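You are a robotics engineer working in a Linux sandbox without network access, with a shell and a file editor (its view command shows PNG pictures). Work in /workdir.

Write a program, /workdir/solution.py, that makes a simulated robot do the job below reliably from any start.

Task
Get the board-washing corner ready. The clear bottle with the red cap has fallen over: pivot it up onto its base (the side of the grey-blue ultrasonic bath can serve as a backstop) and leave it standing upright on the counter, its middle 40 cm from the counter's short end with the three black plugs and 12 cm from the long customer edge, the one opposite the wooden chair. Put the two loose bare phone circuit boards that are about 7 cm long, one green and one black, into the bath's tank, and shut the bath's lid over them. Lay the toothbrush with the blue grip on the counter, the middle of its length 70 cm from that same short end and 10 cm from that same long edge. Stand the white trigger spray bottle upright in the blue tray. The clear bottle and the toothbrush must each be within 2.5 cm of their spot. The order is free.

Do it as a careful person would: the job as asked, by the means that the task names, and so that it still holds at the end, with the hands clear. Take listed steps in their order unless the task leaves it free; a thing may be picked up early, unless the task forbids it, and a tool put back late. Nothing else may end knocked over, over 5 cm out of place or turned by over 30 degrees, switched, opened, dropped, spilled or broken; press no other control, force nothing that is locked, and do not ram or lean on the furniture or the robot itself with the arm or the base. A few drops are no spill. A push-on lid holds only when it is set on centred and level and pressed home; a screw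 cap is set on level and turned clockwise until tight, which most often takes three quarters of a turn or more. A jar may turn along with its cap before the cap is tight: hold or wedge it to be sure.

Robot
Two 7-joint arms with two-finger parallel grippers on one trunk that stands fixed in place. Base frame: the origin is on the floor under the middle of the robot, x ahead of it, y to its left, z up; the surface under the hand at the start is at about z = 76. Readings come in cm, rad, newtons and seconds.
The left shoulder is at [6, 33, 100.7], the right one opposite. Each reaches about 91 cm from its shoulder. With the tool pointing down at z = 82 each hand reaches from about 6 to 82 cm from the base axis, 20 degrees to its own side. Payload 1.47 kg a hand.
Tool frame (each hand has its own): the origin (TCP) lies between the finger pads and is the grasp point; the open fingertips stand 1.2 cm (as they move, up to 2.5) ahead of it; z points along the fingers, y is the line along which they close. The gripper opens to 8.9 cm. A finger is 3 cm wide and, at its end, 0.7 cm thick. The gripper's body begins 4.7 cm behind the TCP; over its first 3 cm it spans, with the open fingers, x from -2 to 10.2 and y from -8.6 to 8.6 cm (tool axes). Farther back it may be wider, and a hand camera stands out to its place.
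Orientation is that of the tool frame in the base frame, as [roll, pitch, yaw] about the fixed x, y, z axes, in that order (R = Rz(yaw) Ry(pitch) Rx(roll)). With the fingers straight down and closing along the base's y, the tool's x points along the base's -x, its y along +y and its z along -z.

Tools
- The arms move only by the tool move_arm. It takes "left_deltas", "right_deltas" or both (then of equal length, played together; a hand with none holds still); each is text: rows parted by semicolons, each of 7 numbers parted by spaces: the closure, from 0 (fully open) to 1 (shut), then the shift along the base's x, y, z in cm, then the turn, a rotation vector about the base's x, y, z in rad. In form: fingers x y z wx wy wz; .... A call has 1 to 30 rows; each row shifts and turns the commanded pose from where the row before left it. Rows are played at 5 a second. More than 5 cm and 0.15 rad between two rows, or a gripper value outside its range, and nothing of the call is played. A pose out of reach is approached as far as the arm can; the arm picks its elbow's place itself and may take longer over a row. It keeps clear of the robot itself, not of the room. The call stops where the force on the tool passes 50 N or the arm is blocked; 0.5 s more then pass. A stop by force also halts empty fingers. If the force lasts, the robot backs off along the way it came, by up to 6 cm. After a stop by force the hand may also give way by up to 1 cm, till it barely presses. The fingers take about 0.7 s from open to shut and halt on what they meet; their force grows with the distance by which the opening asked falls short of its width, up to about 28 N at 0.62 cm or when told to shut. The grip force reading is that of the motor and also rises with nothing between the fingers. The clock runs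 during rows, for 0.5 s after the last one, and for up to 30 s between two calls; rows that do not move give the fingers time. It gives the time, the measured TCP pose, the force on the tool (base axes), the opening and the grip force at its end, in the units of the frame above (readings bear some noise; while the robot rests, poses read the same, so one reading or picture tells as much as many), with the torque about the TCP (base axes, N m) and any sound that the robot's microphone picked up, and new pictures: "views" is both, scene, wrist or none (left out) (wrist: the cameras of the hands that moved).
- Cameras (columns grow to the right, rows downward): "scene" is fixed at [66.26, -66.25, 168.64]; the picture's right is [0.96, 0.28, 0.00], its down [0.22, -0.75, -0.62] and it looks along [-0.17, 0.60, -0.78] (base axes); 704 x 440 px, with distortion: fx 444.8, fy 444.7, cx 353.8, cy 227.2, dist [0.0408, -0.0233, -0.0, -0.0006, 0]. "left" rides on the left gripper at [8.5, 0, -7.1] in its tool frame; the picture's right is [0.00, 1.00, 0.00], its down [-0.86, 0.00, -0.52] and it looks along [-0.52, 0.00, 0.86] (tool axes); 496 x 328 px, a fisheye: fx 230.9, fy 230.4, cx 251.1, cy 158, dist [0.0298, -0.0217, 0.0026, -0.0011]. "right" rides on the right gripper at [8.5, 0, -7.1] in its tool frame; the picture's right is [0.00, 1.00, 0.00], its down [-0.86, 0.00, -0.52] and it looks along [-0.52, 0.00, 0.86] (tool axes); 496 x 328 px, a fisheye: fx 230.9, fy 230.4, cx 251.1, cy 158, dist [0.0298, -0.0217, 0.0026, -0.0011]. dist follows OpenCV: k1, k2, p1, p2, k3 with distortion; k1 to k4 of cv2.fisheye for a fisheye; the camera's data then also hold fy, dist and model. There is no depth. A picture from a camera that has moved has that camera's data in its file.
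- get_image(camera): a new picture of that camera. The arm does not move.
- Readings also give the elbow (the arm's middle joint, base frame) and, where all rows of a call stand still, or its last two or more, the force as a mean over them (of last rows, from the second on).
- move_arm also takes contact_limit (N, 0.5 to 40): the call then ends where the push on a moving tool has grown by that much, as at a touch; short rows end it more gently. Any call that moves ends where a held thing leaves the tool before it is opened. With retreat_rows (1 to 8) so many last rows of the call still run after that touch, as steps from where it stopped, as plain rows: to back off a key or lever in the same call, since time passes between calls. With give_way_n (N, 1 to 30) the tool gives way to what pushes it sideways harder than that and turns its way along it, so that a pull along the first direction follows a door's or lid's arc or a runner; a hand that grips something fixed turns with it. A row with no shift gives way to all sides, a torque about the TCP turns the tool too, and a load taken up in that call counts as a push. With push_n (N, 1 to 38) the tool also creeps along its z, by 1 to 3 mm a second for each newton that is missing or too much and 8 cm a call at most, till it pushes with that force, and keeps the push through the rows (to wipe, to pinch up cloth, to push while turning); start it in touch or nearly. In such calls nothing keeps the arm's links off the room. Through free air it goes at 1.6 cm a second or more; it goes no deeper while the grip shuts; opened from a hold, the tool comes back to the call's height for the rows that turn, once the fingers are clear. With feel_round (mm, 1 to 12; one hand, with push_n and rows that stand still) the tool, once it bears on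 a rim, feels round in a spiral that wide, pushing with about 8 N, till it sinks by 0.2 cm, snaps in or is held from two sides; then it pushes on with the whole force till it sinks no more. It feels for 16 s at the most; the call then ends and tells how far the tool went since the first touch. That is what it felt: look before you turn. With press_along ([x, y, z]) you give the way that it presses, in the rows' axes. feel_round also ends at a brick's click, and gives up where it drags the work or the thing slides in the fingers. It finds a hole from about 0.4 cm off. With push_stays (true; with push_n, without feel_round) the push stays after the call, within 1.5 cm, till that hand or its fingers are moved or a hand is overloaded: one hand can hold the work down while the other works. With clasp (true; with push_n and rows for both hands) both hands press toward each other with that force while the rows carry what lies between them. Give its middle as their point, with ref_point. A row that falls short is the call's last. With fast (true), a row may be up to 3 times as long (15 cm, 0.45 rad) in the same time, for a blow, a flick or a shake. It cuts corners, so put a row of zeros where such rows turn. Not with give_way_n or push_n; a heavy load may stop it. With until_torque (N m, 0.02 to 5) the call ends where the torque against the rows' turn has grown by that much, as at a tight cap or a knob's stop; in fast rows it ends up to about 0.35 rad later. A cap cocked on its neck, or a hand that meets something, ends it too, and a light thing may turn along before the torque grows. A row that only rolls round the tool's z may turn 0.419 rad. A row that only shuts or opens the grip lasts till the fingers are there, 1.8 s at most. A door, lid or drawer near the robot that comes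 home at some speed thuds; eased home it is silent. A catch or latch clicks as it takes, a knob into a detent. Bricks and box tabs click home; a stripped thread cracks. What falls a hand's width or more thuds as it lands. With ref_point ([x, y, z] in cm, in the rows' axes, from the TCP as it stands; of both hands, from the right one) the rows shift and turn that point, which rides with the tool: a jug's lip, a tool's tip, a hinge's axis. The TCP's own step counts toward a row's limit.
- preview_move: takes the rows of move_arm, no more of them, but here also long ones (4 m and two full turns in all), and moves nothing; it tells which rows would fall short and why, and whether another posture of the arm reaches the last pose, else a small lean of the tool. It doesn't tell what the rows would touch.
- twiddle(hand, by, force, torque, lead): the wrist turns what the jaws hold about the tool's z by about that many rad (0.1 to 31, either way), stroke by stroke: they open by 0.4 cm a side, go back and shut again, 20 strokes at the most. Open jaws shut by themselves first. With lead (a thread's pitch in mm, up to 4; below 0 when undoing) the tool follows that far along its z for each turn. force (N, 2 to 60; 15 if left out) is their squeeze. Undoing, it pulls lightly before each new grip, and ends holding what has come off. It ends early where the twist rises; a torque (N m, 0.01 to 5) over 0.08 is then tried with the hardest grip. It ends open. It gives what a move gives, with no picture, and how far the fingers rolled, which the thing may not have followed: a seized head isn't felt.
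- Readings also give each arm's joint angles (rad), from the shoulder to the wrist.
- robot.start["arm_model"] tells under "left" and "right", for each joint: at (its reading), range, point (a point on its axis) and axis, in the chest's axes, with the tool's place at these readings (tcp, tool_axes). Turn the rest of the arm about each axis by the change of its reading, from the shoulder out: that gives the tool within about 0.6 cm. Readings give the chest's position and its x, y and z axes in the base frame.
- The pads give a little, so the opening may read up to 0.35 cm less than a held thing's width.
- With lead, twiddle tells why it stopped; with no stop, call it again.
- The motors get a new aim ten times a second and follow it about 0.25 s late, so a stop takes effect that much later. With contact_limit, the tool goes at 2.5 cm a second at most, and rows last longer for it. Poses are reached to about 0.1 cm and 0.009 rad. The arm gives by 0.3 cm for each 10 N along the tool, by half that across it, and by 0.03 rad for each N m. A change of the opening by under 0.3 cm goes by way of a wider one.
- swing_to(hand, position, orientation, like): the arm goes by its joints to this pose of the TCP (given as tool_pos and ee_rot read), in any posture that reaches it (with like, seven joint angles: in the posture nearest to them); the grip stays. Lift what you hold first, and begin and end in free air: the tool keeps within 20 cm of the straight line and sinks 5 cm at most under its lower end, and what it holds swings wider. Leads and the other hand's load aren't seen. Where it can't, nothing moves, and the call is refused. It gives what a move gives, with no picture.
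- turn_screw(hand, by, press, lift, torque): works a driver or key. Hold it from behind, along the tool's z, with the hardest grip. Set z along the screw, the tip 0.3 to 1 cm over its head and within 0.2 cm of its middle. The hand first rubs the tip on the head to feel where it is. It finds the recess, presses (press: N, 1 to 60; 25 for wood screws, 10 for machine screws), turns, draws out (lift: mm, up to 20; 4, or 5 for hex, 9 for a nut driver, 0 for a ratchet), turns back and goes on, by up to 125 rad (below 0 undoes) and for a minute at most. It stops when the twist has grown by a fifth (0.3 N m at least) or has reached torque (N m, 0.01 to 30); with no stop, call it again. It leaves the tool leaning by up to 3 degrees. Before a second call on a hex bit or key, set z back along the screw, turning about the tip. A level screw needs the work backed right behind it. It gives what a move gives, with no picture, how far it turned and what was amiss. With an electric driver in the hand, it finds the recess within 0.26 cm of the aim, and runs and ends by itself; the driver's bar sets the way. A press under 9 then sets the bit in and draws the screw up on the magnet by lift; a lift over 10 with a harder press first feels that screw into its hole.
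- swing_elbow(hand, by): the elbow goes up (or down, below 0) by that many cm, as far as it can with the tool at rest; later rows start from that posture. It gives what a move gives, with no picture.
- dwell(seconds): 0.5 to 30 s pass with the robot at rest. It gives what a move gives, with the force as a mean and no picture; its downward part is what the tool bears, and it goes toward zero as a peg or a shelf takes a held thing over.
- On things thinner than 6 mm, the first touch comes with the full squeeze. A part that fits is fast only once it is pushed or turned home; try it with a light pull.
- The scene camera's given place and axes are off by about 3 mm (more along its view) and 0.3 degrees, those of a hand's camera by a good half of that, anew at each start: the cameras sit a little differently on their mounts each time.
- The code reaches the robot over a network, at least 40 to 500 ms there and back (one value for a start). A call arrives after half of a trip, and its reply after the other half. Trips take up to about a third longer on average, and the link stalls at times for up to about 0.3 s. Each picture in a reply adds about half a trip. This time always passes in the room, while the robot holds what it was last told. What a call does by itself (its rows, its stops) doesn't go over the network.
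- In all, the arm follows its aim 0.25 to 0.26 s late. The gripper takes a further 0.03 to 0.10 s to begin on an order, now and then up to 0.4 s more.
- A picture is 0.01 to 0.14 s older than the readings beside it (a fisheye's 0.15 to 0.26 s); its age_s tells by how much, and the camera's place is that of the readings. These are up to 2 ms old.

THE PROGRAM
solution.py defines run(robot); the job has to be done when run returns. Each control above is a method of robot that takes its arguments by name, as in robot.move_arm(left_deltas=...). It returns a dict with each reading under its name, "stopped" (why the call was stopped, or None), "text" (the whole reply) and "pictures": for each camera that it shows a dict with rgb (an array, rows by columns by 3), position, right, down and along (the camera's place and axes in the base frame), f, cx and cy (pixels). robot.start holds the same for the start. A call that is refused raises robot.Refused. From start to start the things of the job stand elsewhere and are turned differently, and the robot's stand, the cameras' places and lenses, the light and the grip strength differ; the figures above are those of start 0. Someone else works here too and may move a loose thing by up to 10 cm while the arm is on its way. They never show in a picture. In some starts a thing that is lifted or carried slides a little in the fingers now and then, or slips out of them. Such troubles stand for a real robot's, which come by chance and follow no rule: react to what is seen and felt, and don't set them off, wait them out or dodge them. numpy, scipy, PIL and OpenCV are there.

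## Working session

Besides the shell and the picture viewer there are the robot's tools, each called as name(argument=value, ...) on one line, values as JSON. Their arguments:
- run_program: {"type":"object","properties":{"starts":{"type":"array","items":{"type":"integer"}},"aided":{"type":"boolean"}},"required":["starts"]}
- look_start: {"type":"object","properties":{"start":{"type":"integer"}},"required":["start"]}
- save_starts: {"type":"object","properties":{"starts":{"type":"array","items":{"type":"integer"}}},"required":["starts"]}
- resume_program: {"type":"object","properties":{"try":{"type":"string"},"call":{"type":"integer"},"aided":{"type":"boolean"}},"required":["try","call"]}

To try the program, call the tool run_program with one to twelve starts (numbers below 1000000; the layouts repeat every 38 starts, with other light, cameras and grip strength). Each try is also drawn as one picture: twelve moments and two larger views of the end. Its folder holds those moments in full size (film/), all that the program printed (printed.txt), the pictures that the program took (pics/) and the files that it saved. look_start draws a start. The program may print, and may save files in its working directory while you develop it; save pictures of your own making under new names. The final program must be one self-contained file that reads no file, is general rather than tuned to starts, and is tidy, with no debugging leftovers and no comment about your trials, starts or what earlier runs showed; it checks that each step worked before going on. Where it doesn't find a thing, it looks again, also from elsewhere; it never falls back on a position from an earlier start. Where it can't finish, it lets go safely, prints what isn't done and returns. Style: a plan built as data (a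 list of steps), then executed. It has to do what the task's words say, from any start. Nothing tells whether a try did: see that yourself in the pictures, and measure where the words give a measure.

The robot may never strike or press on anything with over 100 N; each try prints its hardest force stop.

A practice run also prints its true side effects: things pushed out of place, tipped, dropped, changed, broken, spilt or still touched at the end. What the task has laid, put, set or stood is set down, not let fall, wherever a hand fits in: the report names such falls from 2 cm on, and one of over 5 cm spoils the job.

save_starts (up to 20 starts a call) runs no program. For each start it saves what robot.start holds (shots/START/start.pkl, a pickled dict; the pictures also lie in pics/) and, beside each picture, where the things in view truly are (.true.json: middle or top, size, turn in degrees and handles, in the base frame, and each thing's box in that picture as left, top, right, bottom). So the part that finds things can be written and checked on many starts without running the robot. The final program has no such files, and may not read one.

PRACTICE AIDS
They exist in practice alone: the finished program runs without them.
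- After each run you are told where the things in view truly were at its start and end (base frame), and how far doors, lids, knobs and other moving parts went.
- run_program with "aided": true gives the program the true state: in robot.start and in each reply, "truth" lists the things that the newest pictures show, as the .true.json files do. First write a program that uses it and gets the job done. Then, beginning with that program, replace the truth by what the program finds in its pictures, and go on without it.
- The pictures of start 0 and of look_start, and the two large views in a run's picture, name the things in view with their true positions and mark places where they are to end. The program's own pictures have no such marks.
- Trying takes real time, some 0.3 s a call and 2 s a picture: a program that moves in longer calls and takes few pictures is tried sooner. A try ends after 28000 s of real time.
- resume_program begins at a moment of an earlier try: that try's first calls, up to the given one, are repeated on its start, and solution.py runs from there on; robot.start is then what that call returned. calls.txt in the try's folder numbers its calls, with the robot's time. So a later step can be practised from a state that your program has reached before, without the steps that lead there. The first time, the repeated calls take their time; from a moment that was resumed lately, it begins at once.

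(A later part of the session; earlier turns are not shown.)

```bash
cd /workdir; cat src/50_vision.py
```

```text
# -------------------------------------------------------------------------------------- vision
# A thing is found by drawing its coloured parts as a camera would see them, and sliding and turning
# that drawing over the picture, both laid flat onto a level plane at the height of those parts.

IN, OUT, ANY = 1, 2, 3                      # a part has the colour, lacks it, or tells nothing


def ramp(values, low, high):
    return np.clip((values - low) / (high - low), 0, 1)


class Tones:
    """Of each pixel of a flattened picture: lightness, and red and blue as logarithms against green."""

    def __init__(self, rgb, pitch):
        red, green, blue = np.log(np.maximum(rgb, 0) + 0.04).transpose(2, 0, 1)
        self.red, self.blue, self.light, self.pitch = red - green, blue - green, rgb.mean(2), pitch
        self.green = -(self.red + self.blue) / 2

    def square(self, size):
        return np.ones((int(size / self.pitch) | 1,) * 2, np.uint8)

    def against(self, operation, size):
        """Lightness relative to the surroundings, with dark or bright things under that size taken out."""
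        return self.light / (cv2.morphologyEx(self.light, operation, self.square(size)) + 1e-3)

    def dark(self, full, none, size=8):
        return ramp(self.against(cv2.MORPH_CLOSE, size), none, full)

    def pale(self):
        """Where nothing dark or coloured is near."""
        return cv2.erode(ramp(np.hypot(self.red, self.blue), 0.16, 0.08) * ramp(self.light, 0.35, 0.5), self.square(1))

    def corroded(self):
        """Where a greenish spot is near."""
        spots = cv2.GaussianBlur(-self.red - 2 * np.maximum(self.blue, 0), (0, 0), 0.2 / self.pitch)
        return ramp(cv2.dilate(spots, self.square(7)), 0.05, 0.09)


COLOURS = {
    "worktop": lambda t: ramp(t.light - 3 * np.maximum(t.blue, 0), 0.45, 0.8),
    "slate": lambda t: ramp(t.blue - t.red, 0.08, 0.18) * ramp(t.red, -0.04, -0.09) * ramp(t.blue, 0, 0.04),
    "not slate": lambda t: 1 - COLOURS["slate"](t),
    "red": lambda t: ramp(t.red, 0.25, 0.55) * ramp(np.abs(t.blue), 0.35, 0.2),
    "blue": lambda t: ramp(t.blue, 0.12, 0.24) * ramp(t.red, 0.05, -0.05),
    "teal": lambda t: ramp(t.red, -0.1, -0.32) * ramp(np.abs(t.blue), 0.2, 0.12),
    "green": lambda t: ramp(t.green, 0.03, 0.1) * ramp(t.blue, 0.02, -0.02),
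    "black": lambda t: t.dark(0.48, 0.8) * ramp(np.hypot(t.red, t.blue), 0.22, 0.12) * (0.6 + 0.4 * t.corroded()),
    "dark": lambda t: t.dark(0.5, 0.85),
    "dim": lambda t: t.dark(0.62, 0.88),
    "glass": lambda t: ramp(t.red, -0.015, -0.05) * ramp(t.red, -0.16, -0.11) * ramp(t.blue, 0.09, 0.05),
    "speck": lambda t: t.dark(0.85, 1.0, 3) * t.pale(),
    "ridge": lambda t: ramp(t.against(cv2.MORPH_OPEN, 1.5), 1.0, 1.1) * t.pale(),
}


def box(low, high):
    return np.array(list(product(*zip(low, high))), float)


def drum(*rings):
    """Points on circles round the z axis, each given by its height and radius."""
    return np.array([(radius * np.cos(angle), radius * np.sin(angle), z)
                     for z, radius in rings for angle in np.radians(np.arange(0, 360, 20))])


class Look(NamedTuple):
    """How a thing shows when it rests in one way."""
    rest: Pose                              # the thing's pose where its anchor is at the origin and its yaw zero
    height: float                           # of the anchor, the middle of its most striking part
    size: float                             # of that part
    reach: float                            # of the drawing round the anchor
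    pitch: float                            # of the drawing's pixels
    ring: float                             # width of the surroundings that should lack the colour
    layers: tuple                           # weight, colour, and parts in the order of painting
    needs: float                            # the least quality of a fit
    turns: range = range(0, 360, 15)
    depth: float = 45                       # from the customer edge, within which it is first looked for


def at_rest(x=0.0, y=0.0, z=0.0, axes=np.eye(3)):
    return Pose(np.array([x, y, z], float), axes)


def board_looks(colour, shade):
    """An L-shaped plate, either face up; its two shields may gleam."""
    shields = [(ANY, box((-2.9, -0.7, 0.1), (-0.6, 1.4, 0.1))), (ANY, box((2.3, -1.5, 0.1), (3.3, 0.1, 0.1)))]
    main, tab = box((-3.6, -2.2, 0.1), (1.9, 2.2, 0.1)), box((1.9, -2.2, 0.1), (3.6, 0.6, 0.1))
    plate = [(IN, main), (IN, tab), *shields]
    layers = ((0.55, colour, plate), (0.25, shade, plate), (0.2, shade, [(IN, tab), (ANY, main), *shields]))
    return [Look(at_rest(axes=turn(X, roll)), 0.1, 5, 5.5, 0.08, 0.8, layers, needs, depth=28)
            for roll, needs in ((0, 0.54), (180, 0.61))]


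def counter_layers():
    """The white top ends at the customer edge, and at the short end as far as the socket board."""
    everything = (ANY, box((-20, -99, 0), (99, 20, 0)))
    yield 0.5, "worktop", [everything, (OUT, box((-5, -75, 0), (0, 0, 0))), (IN, box((0, -75, 0), (4, 0, 0)))]
    yield 0.5, "worktop", [everything, (OUT, box((0, 0, 0), (22, 8, 0))), (IN, box((0, -6, 0), (22, 0, 0)))]


def bath_layers():
    """The housing, the tank's mouth, and the display and key; the open lid may hide some of each."""
    body, desk = box((-5.2, -7.8, 0.5), (5.2, 7.8, 9.8)), box((-5.1, -13.3, 0.5), (5.1, -7.8, 7))
    mouth = box((-3.85, -6.5, 9.8), (3.85, 6.5, 9.8))
    display, key = box((-3.5, -12.4, 7), (-1.7, -8.9, 7)), box((1.9, -11.4, 7), (3.3, -10, 7))
    lid = (ANY, lid_pose(at_rest(), LID_OPEN).at(box((0, -8, 0), (10.6, 8, 1))))
    yield 0.35, "slate", [(IN, desk), (ANY, display), (ANY, key), (IN, body), (ANY, mouth), lid]
    yield 0.4, "not slate", [(IN, mouth), lid]
    yield 0.25, "not slate", [(IN, display), (IN, key), (OUT, body)]


def sprayer_layers():
    """Collar, trigger and nozzle each count for themselves; the white head hides parts of them."""
    collar, trigger = drum((20.7, 1.55), (23, 1.55)) - 0.25 * X, box((-4.55, -0.5, 20.2), (-4.05, 0.5, 24))
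    nozzle, nozzle_top = (box((-6, -0.8, z), (-4.75, 0.8, 26.65)) for z in (25.3, 26.65))
    head = [(OUT, box((-4.6, -1.3, 24), (2.6, 1.3, 26.9))), (OUT, box((-2, -1.3, 23.5), (3.5, 1.3, 25)))]
    body = (ANY, box((-5.2, -3, 1), (5.2, 3, 10)))
    yield 0.4, "teal", [body, (ANY, trigger), (IN, collar), *head]
    yield 0.2, "teal", [body, (ANY, collar), (IN, trigger), (ANY, nozzle), *head]
    yield 0.4, "teal", [(ANY, trigger), (IN, nozzle), *head, (IN, nozzle_top)]


CAP = [(IN, drum((17.5, 1.7), (20.2, 1.7)))]
SHOULDER = [(ANY, drum((0, 3.3), (10.6, 3.3))), (IN, drum((10.6, 3.3), (11.7, 3.2), (16.6, 1.4))), (ANY, CAP[0][1])]
LOOKS = {
    "counter": [Look(at_rest(-13, 35), 0, 0, 50, 0.2, 8, tuple(counter_layers()), 0.65, range(-66, 67, 6))],
    "bath": [Look(at_rest(), 9.8, 16, 17, 0.1, 1.0, tuple(bath_layers()), 0.65)],
    "bottle": [Look(at_rest(-18.75, 0, 3.2, turn(Y, 90)), 3.2, 3.2, 12, 0.1, 0.8,
                    ((0.65, "red", CAP), (0.35, "glass", SHOULDER)), 0.52, range(0, 360, 10)),
               Look(at_rest(), 18.75, 3.4, 5, 0.06, 0.7, ((1, "red", CAP),), 0.75, range(1))],
    "tray": [Look(at_rest(), 1, 11, 12, 0.15, 1, ((1, "blue", [(IN, box((-7.9, -4.9, 0.3), (7.9, 4.9, 1.6)))]),),
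                  0.7, range(0, 180, 10))],
    "brush": [Look(at_rest(3.5), 0.7, 2.5, 14.5, 0.1, 0.6, (
        (0.7, "blue", [(IN, box((-7.1, -0.7, 0.4), (0.1, 0.7, 1.1)))]),
        (0.15, "ridge", [(ANY, box((0, -0.3, 0.7), (8, 0.3, 0.7))), (IN, box((2.8, -0.25, 0.7), (6.2, 0.25, 0.7)))]),
        (0.15, "speck", [(IN, box((6.8, -0.5, 0.8), (9.3, 0.5, 1.6)))])), 0.55, range(0, 360, 10))],
    "sprayer": [Look(at_rest(), 22, 3, 11, 0.08, 0.6, tuple(sprayer_layers()), 0.55, depth=30)],
    "green board": board_looks("green", "dim"),
    "black board": board_looks("black", "dark"),
}


def balanced(rgb):
    """Scales a picture so that the counter's white becomes 1; burnt-out pixels stay without colour."""
    light = rgb.mean(2) + 1
    white = np.percentile(light, 88)
    sound = np.where(rgb.max(2) < 250, light, 0)
    bright = sound >= min(0.85 * white, np.percentile(sound, 96))
    cast = np.median((rgb[bright] + 1) / light[bright, None], axis=0)
    return (np.minimum(rgb / cast, 255 / cast.max()) / white).astype(np.float32)


class View:
    """A picture, balanced to the white of the counter, and the camera that took it."""

    def __init__(self, picture, robot_spheres):
        self.origin = np.array(picture["position"], float)
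        self.axes = np.array([picture["right"], picture["down"], picture["along"]], float)
        self.focal = np.array([picture["f"], picture.get("fy", picture["f"])])
        self.centre = np.array([picture["cx"], picture["cy"]])
        self.dist, self.fisheye = picture["dist"], picture["model"] == "fisheye"
        rgb = np.asarray(picture["rgb"], np.float32)
        self.clear = np.zeros(rgb.shape[:2], np.uint8)
        cv2.circle(self.clear, self.centre.astype(int).tolist(), int(1.12 * self.focal[0]), 1, -1)
        ranges = np.linalg.norm(robot_spheres[:, :3] - self.origin, axis=1)
        for pixel, radius, distance in zip(self.project(robot_spheres[:, :3]), robot_spheres[:, 3], ranges):
            if distance > radius + 4:
                cv2.circle(self.clear, pixel.astype(int).tolist(), int(self.focal[0] * (radius + 0.45) / distance), 0, -1)
        self.rgb = balanced(rgb)

    def project(self, points):
        """Pixels of the points; those that the lens can't take in lie far outside the picture."""
        local = (points - self.origin) @ self.axes.T
        off_axis = np.hypot(local[..., 0], local[..., 1]) + 1e-9
        angle = np.arctan2(off_axis, local[..., 2])
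        radius = angle if self.fisheye else np.tan(np.minimum(angle, 1.0))
        radius = radius * np.polyval([*(self.dist[::-1] if self.fisheye else self.dist[1::-1]), 1], radius ** 2)
        return self.centre + self.focal * local[..., :2] * (np.where(angle < 1.3, radius, 9) / off_axis)[..., None]


class Patch:
    """What a view shows of a level square round a point, as if seen from straight above."""

    def __init__(self, view, middle, reach, pitch, hiders):
        self.eye, self.middle, self.pitch, self.half = view.origin, middle, pitch, int(reach / pitch)
        ticks = np.arange(-self.half, self.half + 1) * pitch
        pixels = view.project(middle + ticks[:, None] * X + ticks[:, None, None] * Y).astype(np.float32)
        self.tones = Tones(cv2.remap(view.rgb, pixels, None, cv2.INTER_LINEAR, None, cv2.BORDER_REPLICATE), pitch)
        self.clear = cv2.remap(view.clear, pixels, None, cv2.INTER_NEAREST)
        for corners in hiders:
            if corners[:, 2].max() > middle[2] + 0.5 and corners[:, 2].min() < self.eye[2] - 3:
                self.paint(self.clear, np.clip(corners, [-999, -999, middle[2]], 999), 0, middle)
        self.signs = cache(self.sign)

    def sign(self, colour):
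        """Up to 0.5 where a pixel has the colour, down to -0.5 where it lacks it, and 0 where it is hidden."""
        signs = ((COLOURS[colour](self.tones) - 0.5) * self.clear).astype(np.float32)
        return cv2.GaussianBlur(signs, (0, 0), 0.14 / self.pitch)

    def paint(self, canvas, corners, value, middle):
        """Fills the outline that the corners have from the camera, on a square canvas round the middle."""
        sight = corners - self.eye
        flat = self.eye + sight * ((middle[2] - self.eye[2]) / np.minimum(sight[:, 2:], -3))
        pixels = (flat - middle)[:, :2] / self.pitch + len(canvas) // 2
        cv2.fillConvexPoly(canvas, cv2.convexHull(np.round(pixels * 16).astype(np.int32)), value, cv2.LINE_8, 4)

    def stencils(self, look, anchor):
        """For each layer its weight, its colour, and which pixels round the anchor should have and lack it."""
        pose, side = anchor.times(look.rest), 2 * int(look.reach / self.pitch) + 1
        brush = cv2.getStructuringElement(cv2.MORPH_ELLIPSE, (2 * round(look.ring / self.pitch) + 1,) * 2)
        for weight, colour, parts in look.layers:
            canvas = np.zeros((side, side), np.uint8)
            for role, corners in parts:
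                self.paint(canvas, pose.at(corners), role, anchor.p + look.height * UP)
            inside = (canvas == IN).astype(np.uint8)
            around = cv2.dilate(inside, brush) * ((canvas == 0) | (canvas == OUT))
            if inside.any() and around.any():
                shown = min(1, inside.sum() * self.pitch ** 2 / 1.2)
                yield weight * shown, colour, *(mask / np.float32(mask.sum()) for mask in (inside, around))

    def match(self, look, yaw):
        """Slides the drawing over the patch; returns the best score and the anchor's pose for it."""
        scores = np.zeros((2 * (self.half - int(look.reach / self.pitch)) + 1,) * 2)
        for weight, colour, inside, around in self.stencils(look, level(self.middle, yaw)):
            scores += weight * cv2.matchTemplate(self.signs(colour), inside - around, cv2.TM_CCORR)
        row, column = np.array(np.unravel_index(scores.argmax(), scores.shape)) - len(scores) // 2
        return float(scores.max()), level(self.middle + self.pitch * (column * X + row * Y), yaw)

    def judge(self, look, anchor):
        """How well the parts in clear view stand out from their surroundings, and their share of the drawing."""
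        column, row = np.round((anchor.p - self.middle)[:2] / self.pitch).astype(int) + self.half
        half = int(look.reach / self.pitch)
        window = np.s_[row - half:row + half + 1, column - half:column + half + 1]
        total, share = 0.0, 1e-6
        for weight, colour, inside, around in self.stencils(look, anchor):
            seen, surroundings = (np.sum(self.clear[window] * mask) + 1e-6 for mask in (inside, around))
            part = weight * min(seen, 2 * surroundings) * (seen > 0.02)
            total += part * np.sum(self.signs(colour)[window] * (inside / seen - around / surroundings))
            share += part
        return total / share, share


class Sighting(NamedTuple):
    pose: Pose
    margin: float                           # by which the fit of what is in clear view beats the look's needs
    share: float                            # of the drawing in clear view
    doubt: float                            # how far off the pose may be


def fit(look, view, hiders, seed, slack, yaws):
    """The best fit of a look with its anchor near the seed, first roughly and then finely."""
    def patch(point, slack, pitch):
        return Patch(view, level(point).p + look.height * UP, look.reach + slack, pitch, hiders)

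    def ranked(patch, yaws):
        return sorted((patch.match(look, yaw) for yaw in yaws), key=itemgetter(0), reverse=True)

    if view.origin[2] < TOP + look.height + 8:
        return None
    rough = patch(seed, slack, 3 * look.pitch)
    if rough.clear.mean() < 0.05:
        return None
    leads = ranked(rough, yaws)[:3]
    score, anchor = leads[0]
    fine = patch(anchor.p, 12 * look.pitch, look.pitch)
    score, anchor = ranked(fine, [lead.yaw for _, lead in leads])[0]
    for step in look.turns.step / np.array([2, 4, 8, 16]) if len(yaws) > 1 else []:
        score, anchor = max((score, anchor), *ranked(fine, (anchor.yaw - step, anchor.yaw + step)), key=itemgetter(0))
    quality, share = fine.judge(look, anchor)
    sight = view.origin - fine.middle
    return Sighting(anchor.times(look.rest), quality - look.needs, share, 0.2 + 0.012 * (sight @ sight) / sight[2] / share)


def seeds(look, view, hiders, counter, allowed):
    """Allowed places where the look's first colour stands out at about its size."""
    middle = counter.at((25, -70, look.height))
    if view.origin[2] < middle[2] + 8:
        return
    patch = Patch(view, middle, 80, 0.4, hiders)
    ticks = np.arange(-patch.half, patch.half + 1) * patch.pitch
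    places = middle + ticks[:, None] * X + ticks[:, None, None] * Y
    colour = (patch.signs(look.layers[0][1]) + 0.5) * patch.clear * (counter.local(places)[..., 0] > 0)
    narrow, wide = (cv2.GaussianBlur(colour, (0, 0), factor * look.size / patch.pitch) for factor in (0.3, 0.7))
    contrast = (narrow - wide) * allowed(places)
    for _ in range(4):
        row, column = np.unravel_index(contrast.argmax(), contrast.shape)
        if contrast[row, column] > 0.06:
            yield places[row, column]
        cv2.circle(contrast, (int(column), int(row)), int(0.8 * look.size / patch.pitch), 0, -1)


def hiders_of(name, things):
    """Corners of the boxes that may hide the thing."""
    own = {name, "counter", "clutter", "robot", *{"bath": ["lid"]}.get(name, [])}
    return [pose.at(box(middle - half - radius, middle + half + radius))
            for other, pose in things.items() if other not in own for middle, half, radius in SHAPES[other]]


def surest(sightings):
    """Of the convincing sightings that agree with the best one, that with the least doubt."""
    good = [seen for seen in sightings if seen and seen.margin > 0 and seen.share > 0.6 and seen.doubt < 3]
    best = max(good, key=lambda seen: seen.margin * seen.share ** 2 / (1 + seen.doubt), default=None)
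    return min((seen for seen in good if seen.pose.near(best.pose, 3, 20)), key=attrgetter("doubt"), default=None)


def look_of(name, pose):
    """The look of a thing that rests in this pose, and the pose of that look's anchor."""
    anchors = [(look, pose.times(look.rest.inverse())) for look in LOOKS[name]]
    return max(anchors, key=lambda entry: entry[1].R[2, 2])


def track(name, views, things, doubt):
    """Looks for a thing round its last pose, which stands if it agrees with a view that is less sure.

    Returns a sighting or None, and whether that place is in view at all.
    """
    last, hiders = things[name], hiders_of(name, things)
    usual, anchor = look_of(name, last)
    glimpses = [fit(usual, view, hiders, anchor.p, 0.6, [anchor.yaw]) for view in views]
    glimpses = [seen for seen in glimpses if seen and seen.share > 0.3 and seen.doubt < 2.5]
    if not glimpses:
        return None, False

    def agrees(seen):
        return seen.margin > 0 and seen.pose.near(last, 0.6 * (doubt + seen.doubt), 180 if len(usual.turns) == 1 else 20)

    glimpse, kept = min(glimpses, key=attrgetter("doubt")), Sighting(last, 0, 0, doubt)
    if agrees(glimpse) and glimpse.doubt > 1.1 * doubt:
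        return kept, True
    looks = [look for look in LOOKS[name] if look.height == usual.height]
    sighting = surest(fit(look, view, hiders, anchor.p, 3, look.turns) for look in looks for view in views)
    if sighting and not (sighting.doubt > 1.1 * doubt and (agrees(sighting) or agrees(glimpse))):
        return sighting, True
    return kept if sighting or agrees(glimpse) else None, True


def detect(name, views, things):
    """Looks for a thing on the part of the counter where it belongs, and near its last pose."""
    counter, hiders = things["counter"], hiders_of(name, things)

    def allowed(look, places):
        x, y, _ = np.moveaxis(counter.local(places), -1, 0)
        return (x < look.depth) & (y < 0) | (apart(places, things[name].p) < 13 if name in things else False)

    found = [fit(look, view, hiders, seed, look.size / 2 + 1, look.turns) for look in LOOKS[name] for view in views
             for seed in seeds(look, view, hiders, counter, partial(allowed, look))]
    return surest(seen for seen in found if seen and allowed(LOOKS[name][0], seen.pose.p))


def find_counter(views):
    look = LOOKS["counter"][0]
    return surest(fit(look, view, [], 50 * X, 45, look.turns) for view in views)


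def find_in_tank(name, views, things):
    looks = [look._replace(rest=look.rest.raised(TANK_FLOOR), height=TANK_FLOOR + 0.3, needs=0.35) for look in LOOKS[name]]
    hiders = hiders_of(name, things)
    return surest(fit(look, view, hiders, things["bath"].p, 3.5, look.turns) for look in looks for view in views)
```

```bash
cd /workdir; cat src/70_job.py src/80_plan.py
```

```text
# ------------------------------------------------------------------------------------- the job

THINGS = ("bath", "bottle", "tray", "sprayer", "brush", *BOARDS)
USUAL_AREAS = {"bath": (24, -28), "bottle": (16, -30), "green board": (14, -20), "black board": (14, -20),
               "tray": (20, -62), "brush": (30, -66), "sprayer": (14, -100)}
SEARCH_AREAS = ((8, -32), (30, -16), (10, -50), (40, -34), (30, -66), (8, -76), (20, -96), (12, -120))


class NoWay(Trouble):
    """Something is in the way, so trying again at once won't help."""


class Job:
    """What is known of the things on the counter, and the skills that handle them."""

    def __init__(self, robot):
        self.rig = Rig(robot)
        self.views = self.rig.views()
        self.things = {"robot": Pose(np.zeros(3), np.eye(3))}   # the last known poses
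        self.doubts = {}                    # how far off they may be; a lost thing has no entry
        self.misses = defaultdict(list)     # for each thing, the approaches that ended in a failed grasp
        self.parked = set()
        self.lid_shut = False

    # ---- getting about

    def planner(self, **checks):
        rig = self.rig
        return Planner(rig.arms, {hand: rig.pose(hand) for hand in HANDS},
                       {hand: rig.read(hand, "joint angles") for hand in HANDS}, Solids(self.things), **checks)

    def rise(self, hand):
        """Brings the hand up to where it can swing."""
        rig, pose = self.rig, self.rig.pose(hand)
        if pose.p[2] < SAFE_HEIGHT - 2:
            route = self.planner().onward(ways_up(rig.arms[hand], pose, rig.opening[hand]), hand)
            if route:
                rig.move(hand, route.legs["rise"].poses)
            elif rig.move(hand, [pose.raised(8), rig.arms[hand].above(pose)], limit=10):
                raise Trouble(f"the {hand} hand met something on its way up")

    def park(self, hand):
        if hand not in self.parked:
            arm = self.rig.arms[hand]
            side = np.sign(arm.shoulder[1])
            pose = Pose(np.array([26, side * 60, SAFE_HEIGHT + 4]), downward(side * 50))
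            postures = arm.postures(pose)
            self.rise(hand)
            self.rig.swing(hand, pose, postures[np.argmin(np.abs(postures[:, 2]))])
            self.parked.add(hand)

    def go(self, route):
        """Brings the route's hand to its first pose, with the other arm out of the way."""
        hand = route.hand
        for other in set(HANDS) - {hand}:
            self.park(other)
        self.parked.discard(hand)
        if route.swing is not None:
            self.rise(hand)
            self.rig.swing(hand, self.rig.arms[hand].above(route.poses[0]), route.swing)
        self.rig.open(hand, route.legs["look"].opening)
        self.rig.move(hand, [route.poses[0]])

    # ---- looking

    def believe(self, name, pose, doubt):
        self.things[name], self.doubts[name] = pose, doubt
        if name == "counter":
            self.things["fixtures"] = self.things["clutter"] = pose
        if name == "bath":
            self.things["lid"] = lid_pose(pose, LID_OPEN)

    def notice(self, wanted=None, held=None):
        """Updates the things that the newest views show, and returns their names."""
        seen = set()
        for name in THINGS:
            if name == held or self.in_tank(name) or (name == "bath" and self.lid_shut):
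                continue
            sighting, worth_a_search = None, True
            if name in self.doubts:
                sighting, worth_a_search = track(name, self.views, self.things, self.doubts[name])
            if not sighting and (worth_a_search or name == wanted):
                sighting = detect(name, self.views, self.things)
            if sighting:
                self.believe(name, sighting.pose, sighting.doubt)
                seen.add(name)
        return seen

    def look(self, hand, wanted=None, held=None):
        self.views = self.rig.look(hand)
        return self.notice(wanted, held)

    def take_views(self, options):
        """Takes pictures from one of these poses; tells whether one could be reached."""
        route = self.planner().fresh(options)
        if route:
            self.go(route)
            self.views = self.rig.look(route.hand)
        return bool(route)

    def search(self, name):
        """Looks for a thing where it was, then along the counter, and for a board lastly in the tank."""
        counter, last = self.things["counter"], self.things.get(name)
        places = counter.at([(*area, 0) for area in (USUAL_AREAS[name], *SEARCH_AREAS)])
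        stations = [top_views(place, counter) for place in sorted(places, key=partial(apart, last.p if last else places[0]))]
        if last:
            stations.insert(0, side_views(last) if name == "sprayer" else top_views(last.p, counter))
        for options in stations:
            if self.take_views(options) and name in self.notice(name) and self.doubts[name] < 1.3:
                return
        self.doubts.pop(name, None)
        if name in BOARDS and last and self.take_views(tank_views(self.things["bath"])):
            if sighting := find_in_tank(name, self.views, self.things):
                self.believe(name, sighting.pose, sighting.doubt)
                raise Trouble(f"the {name} has fallen into the tank")
        raise NoWay(f"the {name} is not to be seen")

    def survey(self):
        """Finds the counter and the bath, and whatever lies about."""
        stations = [views_of(np.array([45, y, TOP]), (0, 30, -30), (23, 35)) for y in (30, 0, -30)]
        while not (sighting := find_counter(self.views)):
            if not stations:
                raise NoWay("the counter is not to be seen")
            self.take_views(stations.pop(0))
        self.believe("counter", sighting.pose, 3.0)
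        self.notice()
        for area in ((12, -18), (20, -64), (10, -100)):
            counter = self.things["counter"]
            if self.take_views(top_views(counter.at((*area, 0)), counter)):
                sighting = track("counter", self.views, self.things, self.doubts["counter"])[0]
                if sighting and sighting.doubt < self.doubts["counter"]:
                    self.believe("counter", sighting.pose, sighting.doubt)
                self.notice()
        if self.doubts.get("bath", np.inf) > 1.5:
            self.search("bath")

    def close_in(self, name, options):
        """Moves up to a thing, and returns a route planned on what is seen from there."""
        rig, misses = self.rig, self.misses[name]
        dead_ends = [approach for approach in misses if sum(approach[1].near(pose, 2.5, 10) for _, pose in misses) > 1]
        for _ in range(6):
            if name not in self.doubts:
                self.search(name)
            route = self.planner().fresh(options(), dead_ends)
            if not route:
                raise NoWay(f"no free way to handle the {name} was found")
            self.go(route)
            hand = route.hand
            if name not in self.look(hand, name) or self.doubts[name] > 1.3:
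                dead_ends.append((hand, rig.pose(hand)))
                self.search(name)
                continue
            nearby = [option for option in options() if option.poses[0].near(rig.pose(hand), 2.5, 10)]
            route = self.planner(approve=rig.can_follow).onward(nearby, hand)
            if route:
                rig.open(hand, route.legs["look"].opening)
                rig.move(hand, [route.poses[0]])
                return route
            dead_ends.append((hand, rig.pose(hand)))
        raise NoWay(f"the hand could not be brought up to the {name}")

    # ---- handling

    def touch_down(self, hand, goal):
        """Lowers the fingertips gently; tells whether they met something at the goal's height."""
        early = self.rig.move(hand, [goal.raised(1.0)], pace=1.5, limit=3)
        met = not early and self.rig.move(hand, [goal.raised(-0.8)], pace=0.2, limit=3)
        return met and self.rig.pose(hand).p[2] < goal.p[2] + 0.55

    def grasp(self, name, route):
        """Takes hold of the thing, and returns its pose in the tool frame."""
        rig, hand, reach = self.rig, route.hand, route.legs["reach"]
        grip, goal = reach.grip, reach.poses[-1]
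        reached = self.touch_down(hand, goal) if grip.on_counter else not rig.move(hand, [goal], pace=1.5, limit=3)
        if reached:
            rig.squeeze(hand, grip)
        if not (reached and rig.holds(hand, grip)):
            self.misses[name].append((hand, route.poses[0]))
            self.let_go(hand, grip.opening, [route.poses[0]])
            raise Trouble(f"the fingers did not get hold of the {name}")
        return goal.inverse().times(self.things[name])

    def carry(self, name, hand, grip, poses, pace=2.0, limit=None):
        touched = self.rig.move(hand, poses, pace, limit)
        if not self.rig.holds(hand, grip):
            raise Trouble(f"the {name} slipped from the fingers")
        return touched

    def set_down(self, name, hand, grip, poses):
        """Lowers the held thing through the poses until it rests; returns how far over the last one."""
        end = poses[-1]
        if not (self.carry(name, hand, grip, [*poses[:-1], end.raised(0.6)], 1.0, 3.5)
                or self.carry(name, hand, grip, [end.raised(-1.5)], 0.25, 3.5)):
            raise Trouble(f"the {name} found no support")
        return self.rig.pose(hand).p[2] - end.p[2]

    def let_go(self, hand, opening, poses):
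        self.rig.open(hand, opening)
        self.rig.move(hand, poses, pace=1.5)

    def bring(self, name, route, grip, trail):
        """Lifts and carries the held thing, noting the way; a heavy one must keep its weight on the hand."""
        rig, hand = self.rig, route.hand
        stretches = [(pose, 1.0, None) for pose in route.legs["lift"].poses]
        stretches += [(pose, 2.0, 0.7 * grip.weight) for pose in route.legs["carry"].poses]
        for pose, pace, limit in stretches:
            if self.carry(name, hand, grip, [pose], pace, limit) or (grip.weight and rig.load(hand) < grip.weight / 2):
                raise Trouble(f"the {name} has slid down in the fingers or met something")
            trail.append(pose)

    def give_up(self, name, hand, grip, held, trail, lift=2.0):
        """Sets the thing down on a free place, if it is still held, and lets go; it must be found anew."""
        rig = self.rig
        rig.play(hand, np.zeros((6, 6)))
        with suppress(Trouble):
            if rig.holds(hand, grip):
                way, down = way_back(name, grip, held, [*trail, rig.pose(hand)], Solids(self.things))
                if len(way) > 1:
                    self.carry(name, hand, grip, [pose.raised(lift) for pose in way], pace=1.5)
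                self.set_down(name, hand, grip, [down])
        with suppress(Trouble):
            if rig.holds(hand, grip):
                rig.move(hand, [rig.pose(hand).raised(-30)], pace=1.0, limit=1.5)
        pose = rig.pose(hand).times(held)
        self.things[name] = Pose(np.array([*pose.p[:2], self.things[name].p[2]]), pose.R)
        del self.doubts[name]
        self.let_go(hand, grip.opening, [rig.pose(hand).raised(5)])

    def transfer(self, name, options):
        """Picks a thing up, carries it over its goal, looks once more, and sets it down."""
        rig, route = self.rig, self.close_in(name, options)
        hand, reach = route.hand, route.legs["reach"]
        held, grip = self.grasp(name, route), reach.grip
        trail = [rig.pose(hand)]
        try:
            self.bring(name, route, grip, trail)
            before, self.views = dict(self.things), rig.look(hand)
            self.things[name] = rig.pose(hand).times(held)
            seen = self.notice(held=name)
            self.things[name] = before[name]
            if any(other not in before or not self.things[other].near(before[other], 0.6, 180) for other in seen):
                route = self.planner().onward(reach.onward(rig.pose(hand)), hand)
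                if not route:
                    raise Trouble(f"the place for the {name} is no longer free")
                self.bring(name, route, grip, trail)
            if self.set_down(name, hand, grip, route.legs["lower"].poses) > 2.0:
                raise Trouble(f"the {name} met something before it was down")
        except Trouble:
            self.give_up(name, hand, grip, held, trail)
            raise
        self.believe(name, rig.pose(hand).times(held), 0.9)
        self.let_go(hand, route.legs["leave"].opening, route.legs["leave"].poses)
        self.confirm(name, hand)

    def confirm(self, name, hand):
        """Looks where a thing that was just handled has come to rest."""
        if name not in self.look(hand, name) and not self.in_tank(name):
            self.search(name)

    # ---- skills

    def lay_brush(self):
        self.transfer("brush", lambda: brush_options(self.things))

    def put_board(self, name):
        self.transfer(name, lambda: tank_options(self.things, name))

    def put_free_board(self, name):
        if name not in self.things:
            raise NoWay(f"the {name} is not in sight yet")
        self.put_board(name)

    def shift_board(self, name):
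        self.transfer(name, lambda: shift_options(self.things, name))

    def drag_board(self, name):
        rig, route = self.rig, self.close_in(name, lambda: drag_options(self.things, name))
        hand, goal, end = route.hand, route.legs["reach"].poses[-1], route.legs["drag"].poses[-1]
        rig.open(hand, 0)
        if self.touch_down(hand, goal):
            rig.move(hand, [end.raised(rig.pose(hand).p[2] - goal.p[2] - 0.1)], pace=0.6, limit=12)
            self.believe(name, self.things[name].shifted((rig.pose(hand).p - goal.p) * [1, 1, 0]), 2.0)
        else:
            self.misses[name].append((hand, route.poses[0]))
        rig.move(hand, [rig.pose(hand).backed(LOOK_BACK)])
        rig.open(hand, WIDEST)
        self.confirm(name, hand)

    def free_and_put_board(self, name):
        """Puts a board into the tank or, where there is no room for that, first moves it to a freer place."""
        for skill in (self.put_board, self.shift_board):
            try:
                return skill(name)
            except NoWay:
                if name not in self.doubts:
                    raise
        return self.drag_board(name)

    def pivot_bottle(self):
        """Holds the cap and pivots the bottle, whose base bears lightly on the counter all the way."""
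        rig, route = self.rig, self.close_in("bottle", self.pivot_options)
        hand, arc = route.hand, route.legs["raise"].poses + route.legs["pivot"].poses
        held = self.grasp("bottle", route)
        sag, trail = 0.2, [rig.pose(hand)]
        try:
            for poses in (arc[i:i + 2] for i in range(0, len(arc), 2)):
                self.carry("bottle", hand, CAP_GRIP, [pose.raised(-sag) for pose in poses], pace=1.2)
                trail += poses
                borne = CAP_GRIP.weight - rig.load(hand)
                sag += 0.15 if borne < 0.7 else -np.clip((borne - 3) / 35, 0, 0.5)
        except Trouble:
            self.give_up("bottle", hand, CAP_GRIP, held, trail, lift=0.0)
            raise
        self.believe("bottle", level(rig.pose(hand).at(held.p)), 0.9)
        self.let_go(hand, CAP_GRIP.opening, route.legs["leave"].poses)
        self.confirm("bottle", hand)

    def pivot_options(self):
        if self.bottle_stands():
            raise Trouble("the bottle is standing already")
        return pivot_options(self.things)

    def move_bottle(self, options):
        def while_standing():
            if not self.bottle_stands():
                raise NoWay("the bottle is not standing")
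            return options()
        self.transfer("bottle", while_standing)

    def clear_bottle_from_boards(self):
        boards = [name for name in BOARDS if name in self.things and not self.in_tank(name)]
        self.move_bottle(lambda: aside_options(self.things, boards) if boards else spot_options(self.things))

    def place_bottle(self):
        self.move_bottle(lambda: spot_options(self.things))

    def shut_lid(self):
        """Pushes the lid over and presses it lightly, to feel that it lies on the rim."""
        if not all(map(self.in_tank, BOARDS)):
            raise NoWay("a board is still outside the tank")
        self.take_views(tank_views(self.things["bath"]))
        self.notice("bath")
        rig, route = self.rig, self.planner().fresh(lid_options(self.things))
        if not route:
            raise NoWay("no free way to the lid was found")
        self.go(route)
        hand, arc = route.hand, route.legs["push"].poses
        try:
            if rig.move(hand, [*route.legs["reach"].poses, *arc[:-1]], pace=1.0, limit=12):
                raise Trouble("the lid resisted")
            met = rig.move(hand, [arc[-1].raised(-1.0)], pace=0.2, limit=5)
            self.lid_shut = met and abs(rig.pose(hand).p[2] - arc[-1].p[2]) < 0.5
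        finally:
            rig.move(hand, [rig.pose(hand).backed(LOOK_BACK)])
        if self.lid_shut:
            self.things["lid"] = lid_pose(self.things["bath"], 0)
        self.look(hand)

    def stand_sprayer(self):
        self.search("tray")
        self.search("sprayer")
        self.transfer("sprayer", lambda: sprayer_options(self.things))

    def inspect(self):
        """Looks over the places where things were left."""
        counter = self.things["counter"]
        if self.take_views(top_views(counter.at((14, -56, 0)), counter)):
            self.notice()

    def withdraw(self):
        for hand in HANDS:
            self.park(hand)

    # ---- checks

    def knows(self, *names):
        return all(name in self.doubts for name in names)

    def on_spot(self, name, spot):
        return self.knows(name) and apart(self.things[name].p, self.things["counter"].at(spot)) < 1.7

    def in_tank(self, name):
        if name not in BOARDS or not self.knows(name, "bath"):
            return False
        x, y, z = self.things["bath"].local(self.things[name].p)
        return abs(x) < 3.8 and abs(y) < 6.5 and z > TANK_FLOOR - 1

    def bottle_stands(self):
        return self.knows("bottle") and self.things["bottle"].R[2, 2] > 0.95

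    def bottle_on_spot(self):
        return self.bottle_stands() and self.on_spot("bottle", BOTTLE_SPOT)

    def bottle_clear_of_boards(self):
        return all(self.in_tank(name) or (apart(self.things[name].p, self.things["bottle"].p) > 14
                                          if self.knows(name, "bottle") else self.bottle_on_spot())
                   for name in BOARDS)

    def sprayer_in_tray(self):
        if not self.knows("sprayer", "tray"):
            return False
        u, v, _ = self.things["tray"].local(self.things["sprayer"].p)
        return abs(u) < 2.8 and abs(v) < 1.8


# ------------------------------------------------------------------------------------ the plan


class Step(NamedTuple):
    what: str
    do: Callable
    done: Callable
    asked: bool = True                      # False for a step that only eases a later one


SURVEY = Step("find the counter and the bath", Job.survey, lambda job: job.knows("counter", "bath"))
PLAN = [
    *(Step(f"put the {name} into the tank if it lies free",
           partial(Job.put_free_board, name=name), partial(Job.in_tank, name=name), asked=False) for name in BOARDS),
    Step("pivot the bottle up onto its base", Job.pivot_bottle, Job.bottle_stands),
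    Step("stand the bottle clear of the boards", Job.clear_bottle_from_boards, Job.bottle_clear_of_boards, asked=False),
    *(Step(f"put the {name} into the tank",
           partial(Job.free_and_put_board, name=name), partial(Job.in_tank, name=name)) for name in BOARDS),
    Step("stand the bottle on its spot", Job.place_bottle, Job.bottle_on_spot),
    Step("shut the lid", Job.shut_lid, lambda job: job.lid_shut),
    Step("lay the toothbrush on its spot", Job.lay_brush, lambda job: job.on_spot("brush", BRUSH_SPOT)),
    Step("stand the spray bottle in the tray", Job.stand_sprayer, Job.sprayer_in_tray),
]
ROUNDS = 3
TRIES = 4


def attempt(what, action):
    """Runs an action; tells whether another try at once could help."""
    try:
        action()
    except Trouble as trouble:
        print(f"{what}: {trouble}")
        return not isinstance(trouble, NoWay)
    return True


def carry_out(step, job):
    for _ in range(TRIES):
        if step.done(job) or not attempt(step.what, partial(step.do, job)):
            break
    return step.done(job)


def run(robot):
    job = Job(robot)
    undone = [step for step in PLAN if step.asked]
    for _ in range(ROUNDS if carry_out(SURVEY, job) else 0):
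        for step in PLAN:
            carry_out(step, job)
        attempt("inspect the work", job.inspect)
        undone = [step for step in PLAN if step.asked and not step.done(job)]
        if not undone:
            break
    attempt("draw the arms back", job.withdraw)
    print("Not done: " + "; ".join(step.what for step in undone) if undone else "All steps are done.")
```

```bash
cd /workdir; cat dev/build.py; ls dev; cat dev/rep.sh dev/brief.sh; ls runs | tail -30
```

```text
import sys,glob
mode=sys.argv[1] if len(sys.argv)>1 else ''
src=''.join(open(f).read() for f in sorted(glob.glob('/workdir/src/*.py'))).rstrip()+'\n'
open('/workdir/dev/prog.py','w').write(src)
if mode=='lib': sys.exit()
if mode: src+=f'\n\nMODE={mode!r}\n'+open('/workdir/dev/hook.py').read()
open('/workdir/solution.py','w').write(src)
print(len(src.split('\n')),'lines')
__pycache__
base.py
brief.sh
build.py
data.py
dbg.py
dumps.py
feas.py
flat.py
flip.py
hook.py
kin.py
lst.py
mont.py
ov.py
prog.py
rep.sh
tab.py
tr.py
two.sh
veval.py
vshow.py
world.py
#!/bin/bash
# usage: rep.sh RUN  -> brief of each start's log
for d in /workdir/runs/$1_start*; do n=${d##*start}; echo "--- $n (layout $((n%38))) looks $(grep -c '\[look' $d/log.txt)"; grep -v '^    #\|^      \[look\|^== \|^      track\|^      detect\|^      counter\|^      tank' $d/log.txt | sed 's/; the commanded.*//; s/stopped in row [0-9]* (.* hand)//' | cut -c1-150; grep ' BAD' $d/log.txt | sort | uniq -c | sort -rn | head -4| cut -c1-130; done
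#!/bin/bash
# brief.sh RUN PATTERN : non-kept vision lines and events with look numbers
grep "look\|$2" /workdir/runs/$1/log.txt | grep -v 'kept\|^    #' | awk '/\[look/{l=$2; next} {print l, $0}' | sed 's/  */ /g; s/; the commanded.*//; s/stopped in row [0-9]* (.* hand)//; s/(real.*//' | cut -c1-${3:-120}
010_start10
010_start11
011_start41
011_start43
011_start44
011_start46
011_start50
011_start52
011_start58
011_start63
011_start67
011_start69
011_start70
011_start73
012_start41
013_start0
013_start10
014_start10
015_start102
015_start105
015_start108
015_start111
015_start77
015_start79
015_start81
015_start84
015_start87
015_start90
015_start94
015_start98
```

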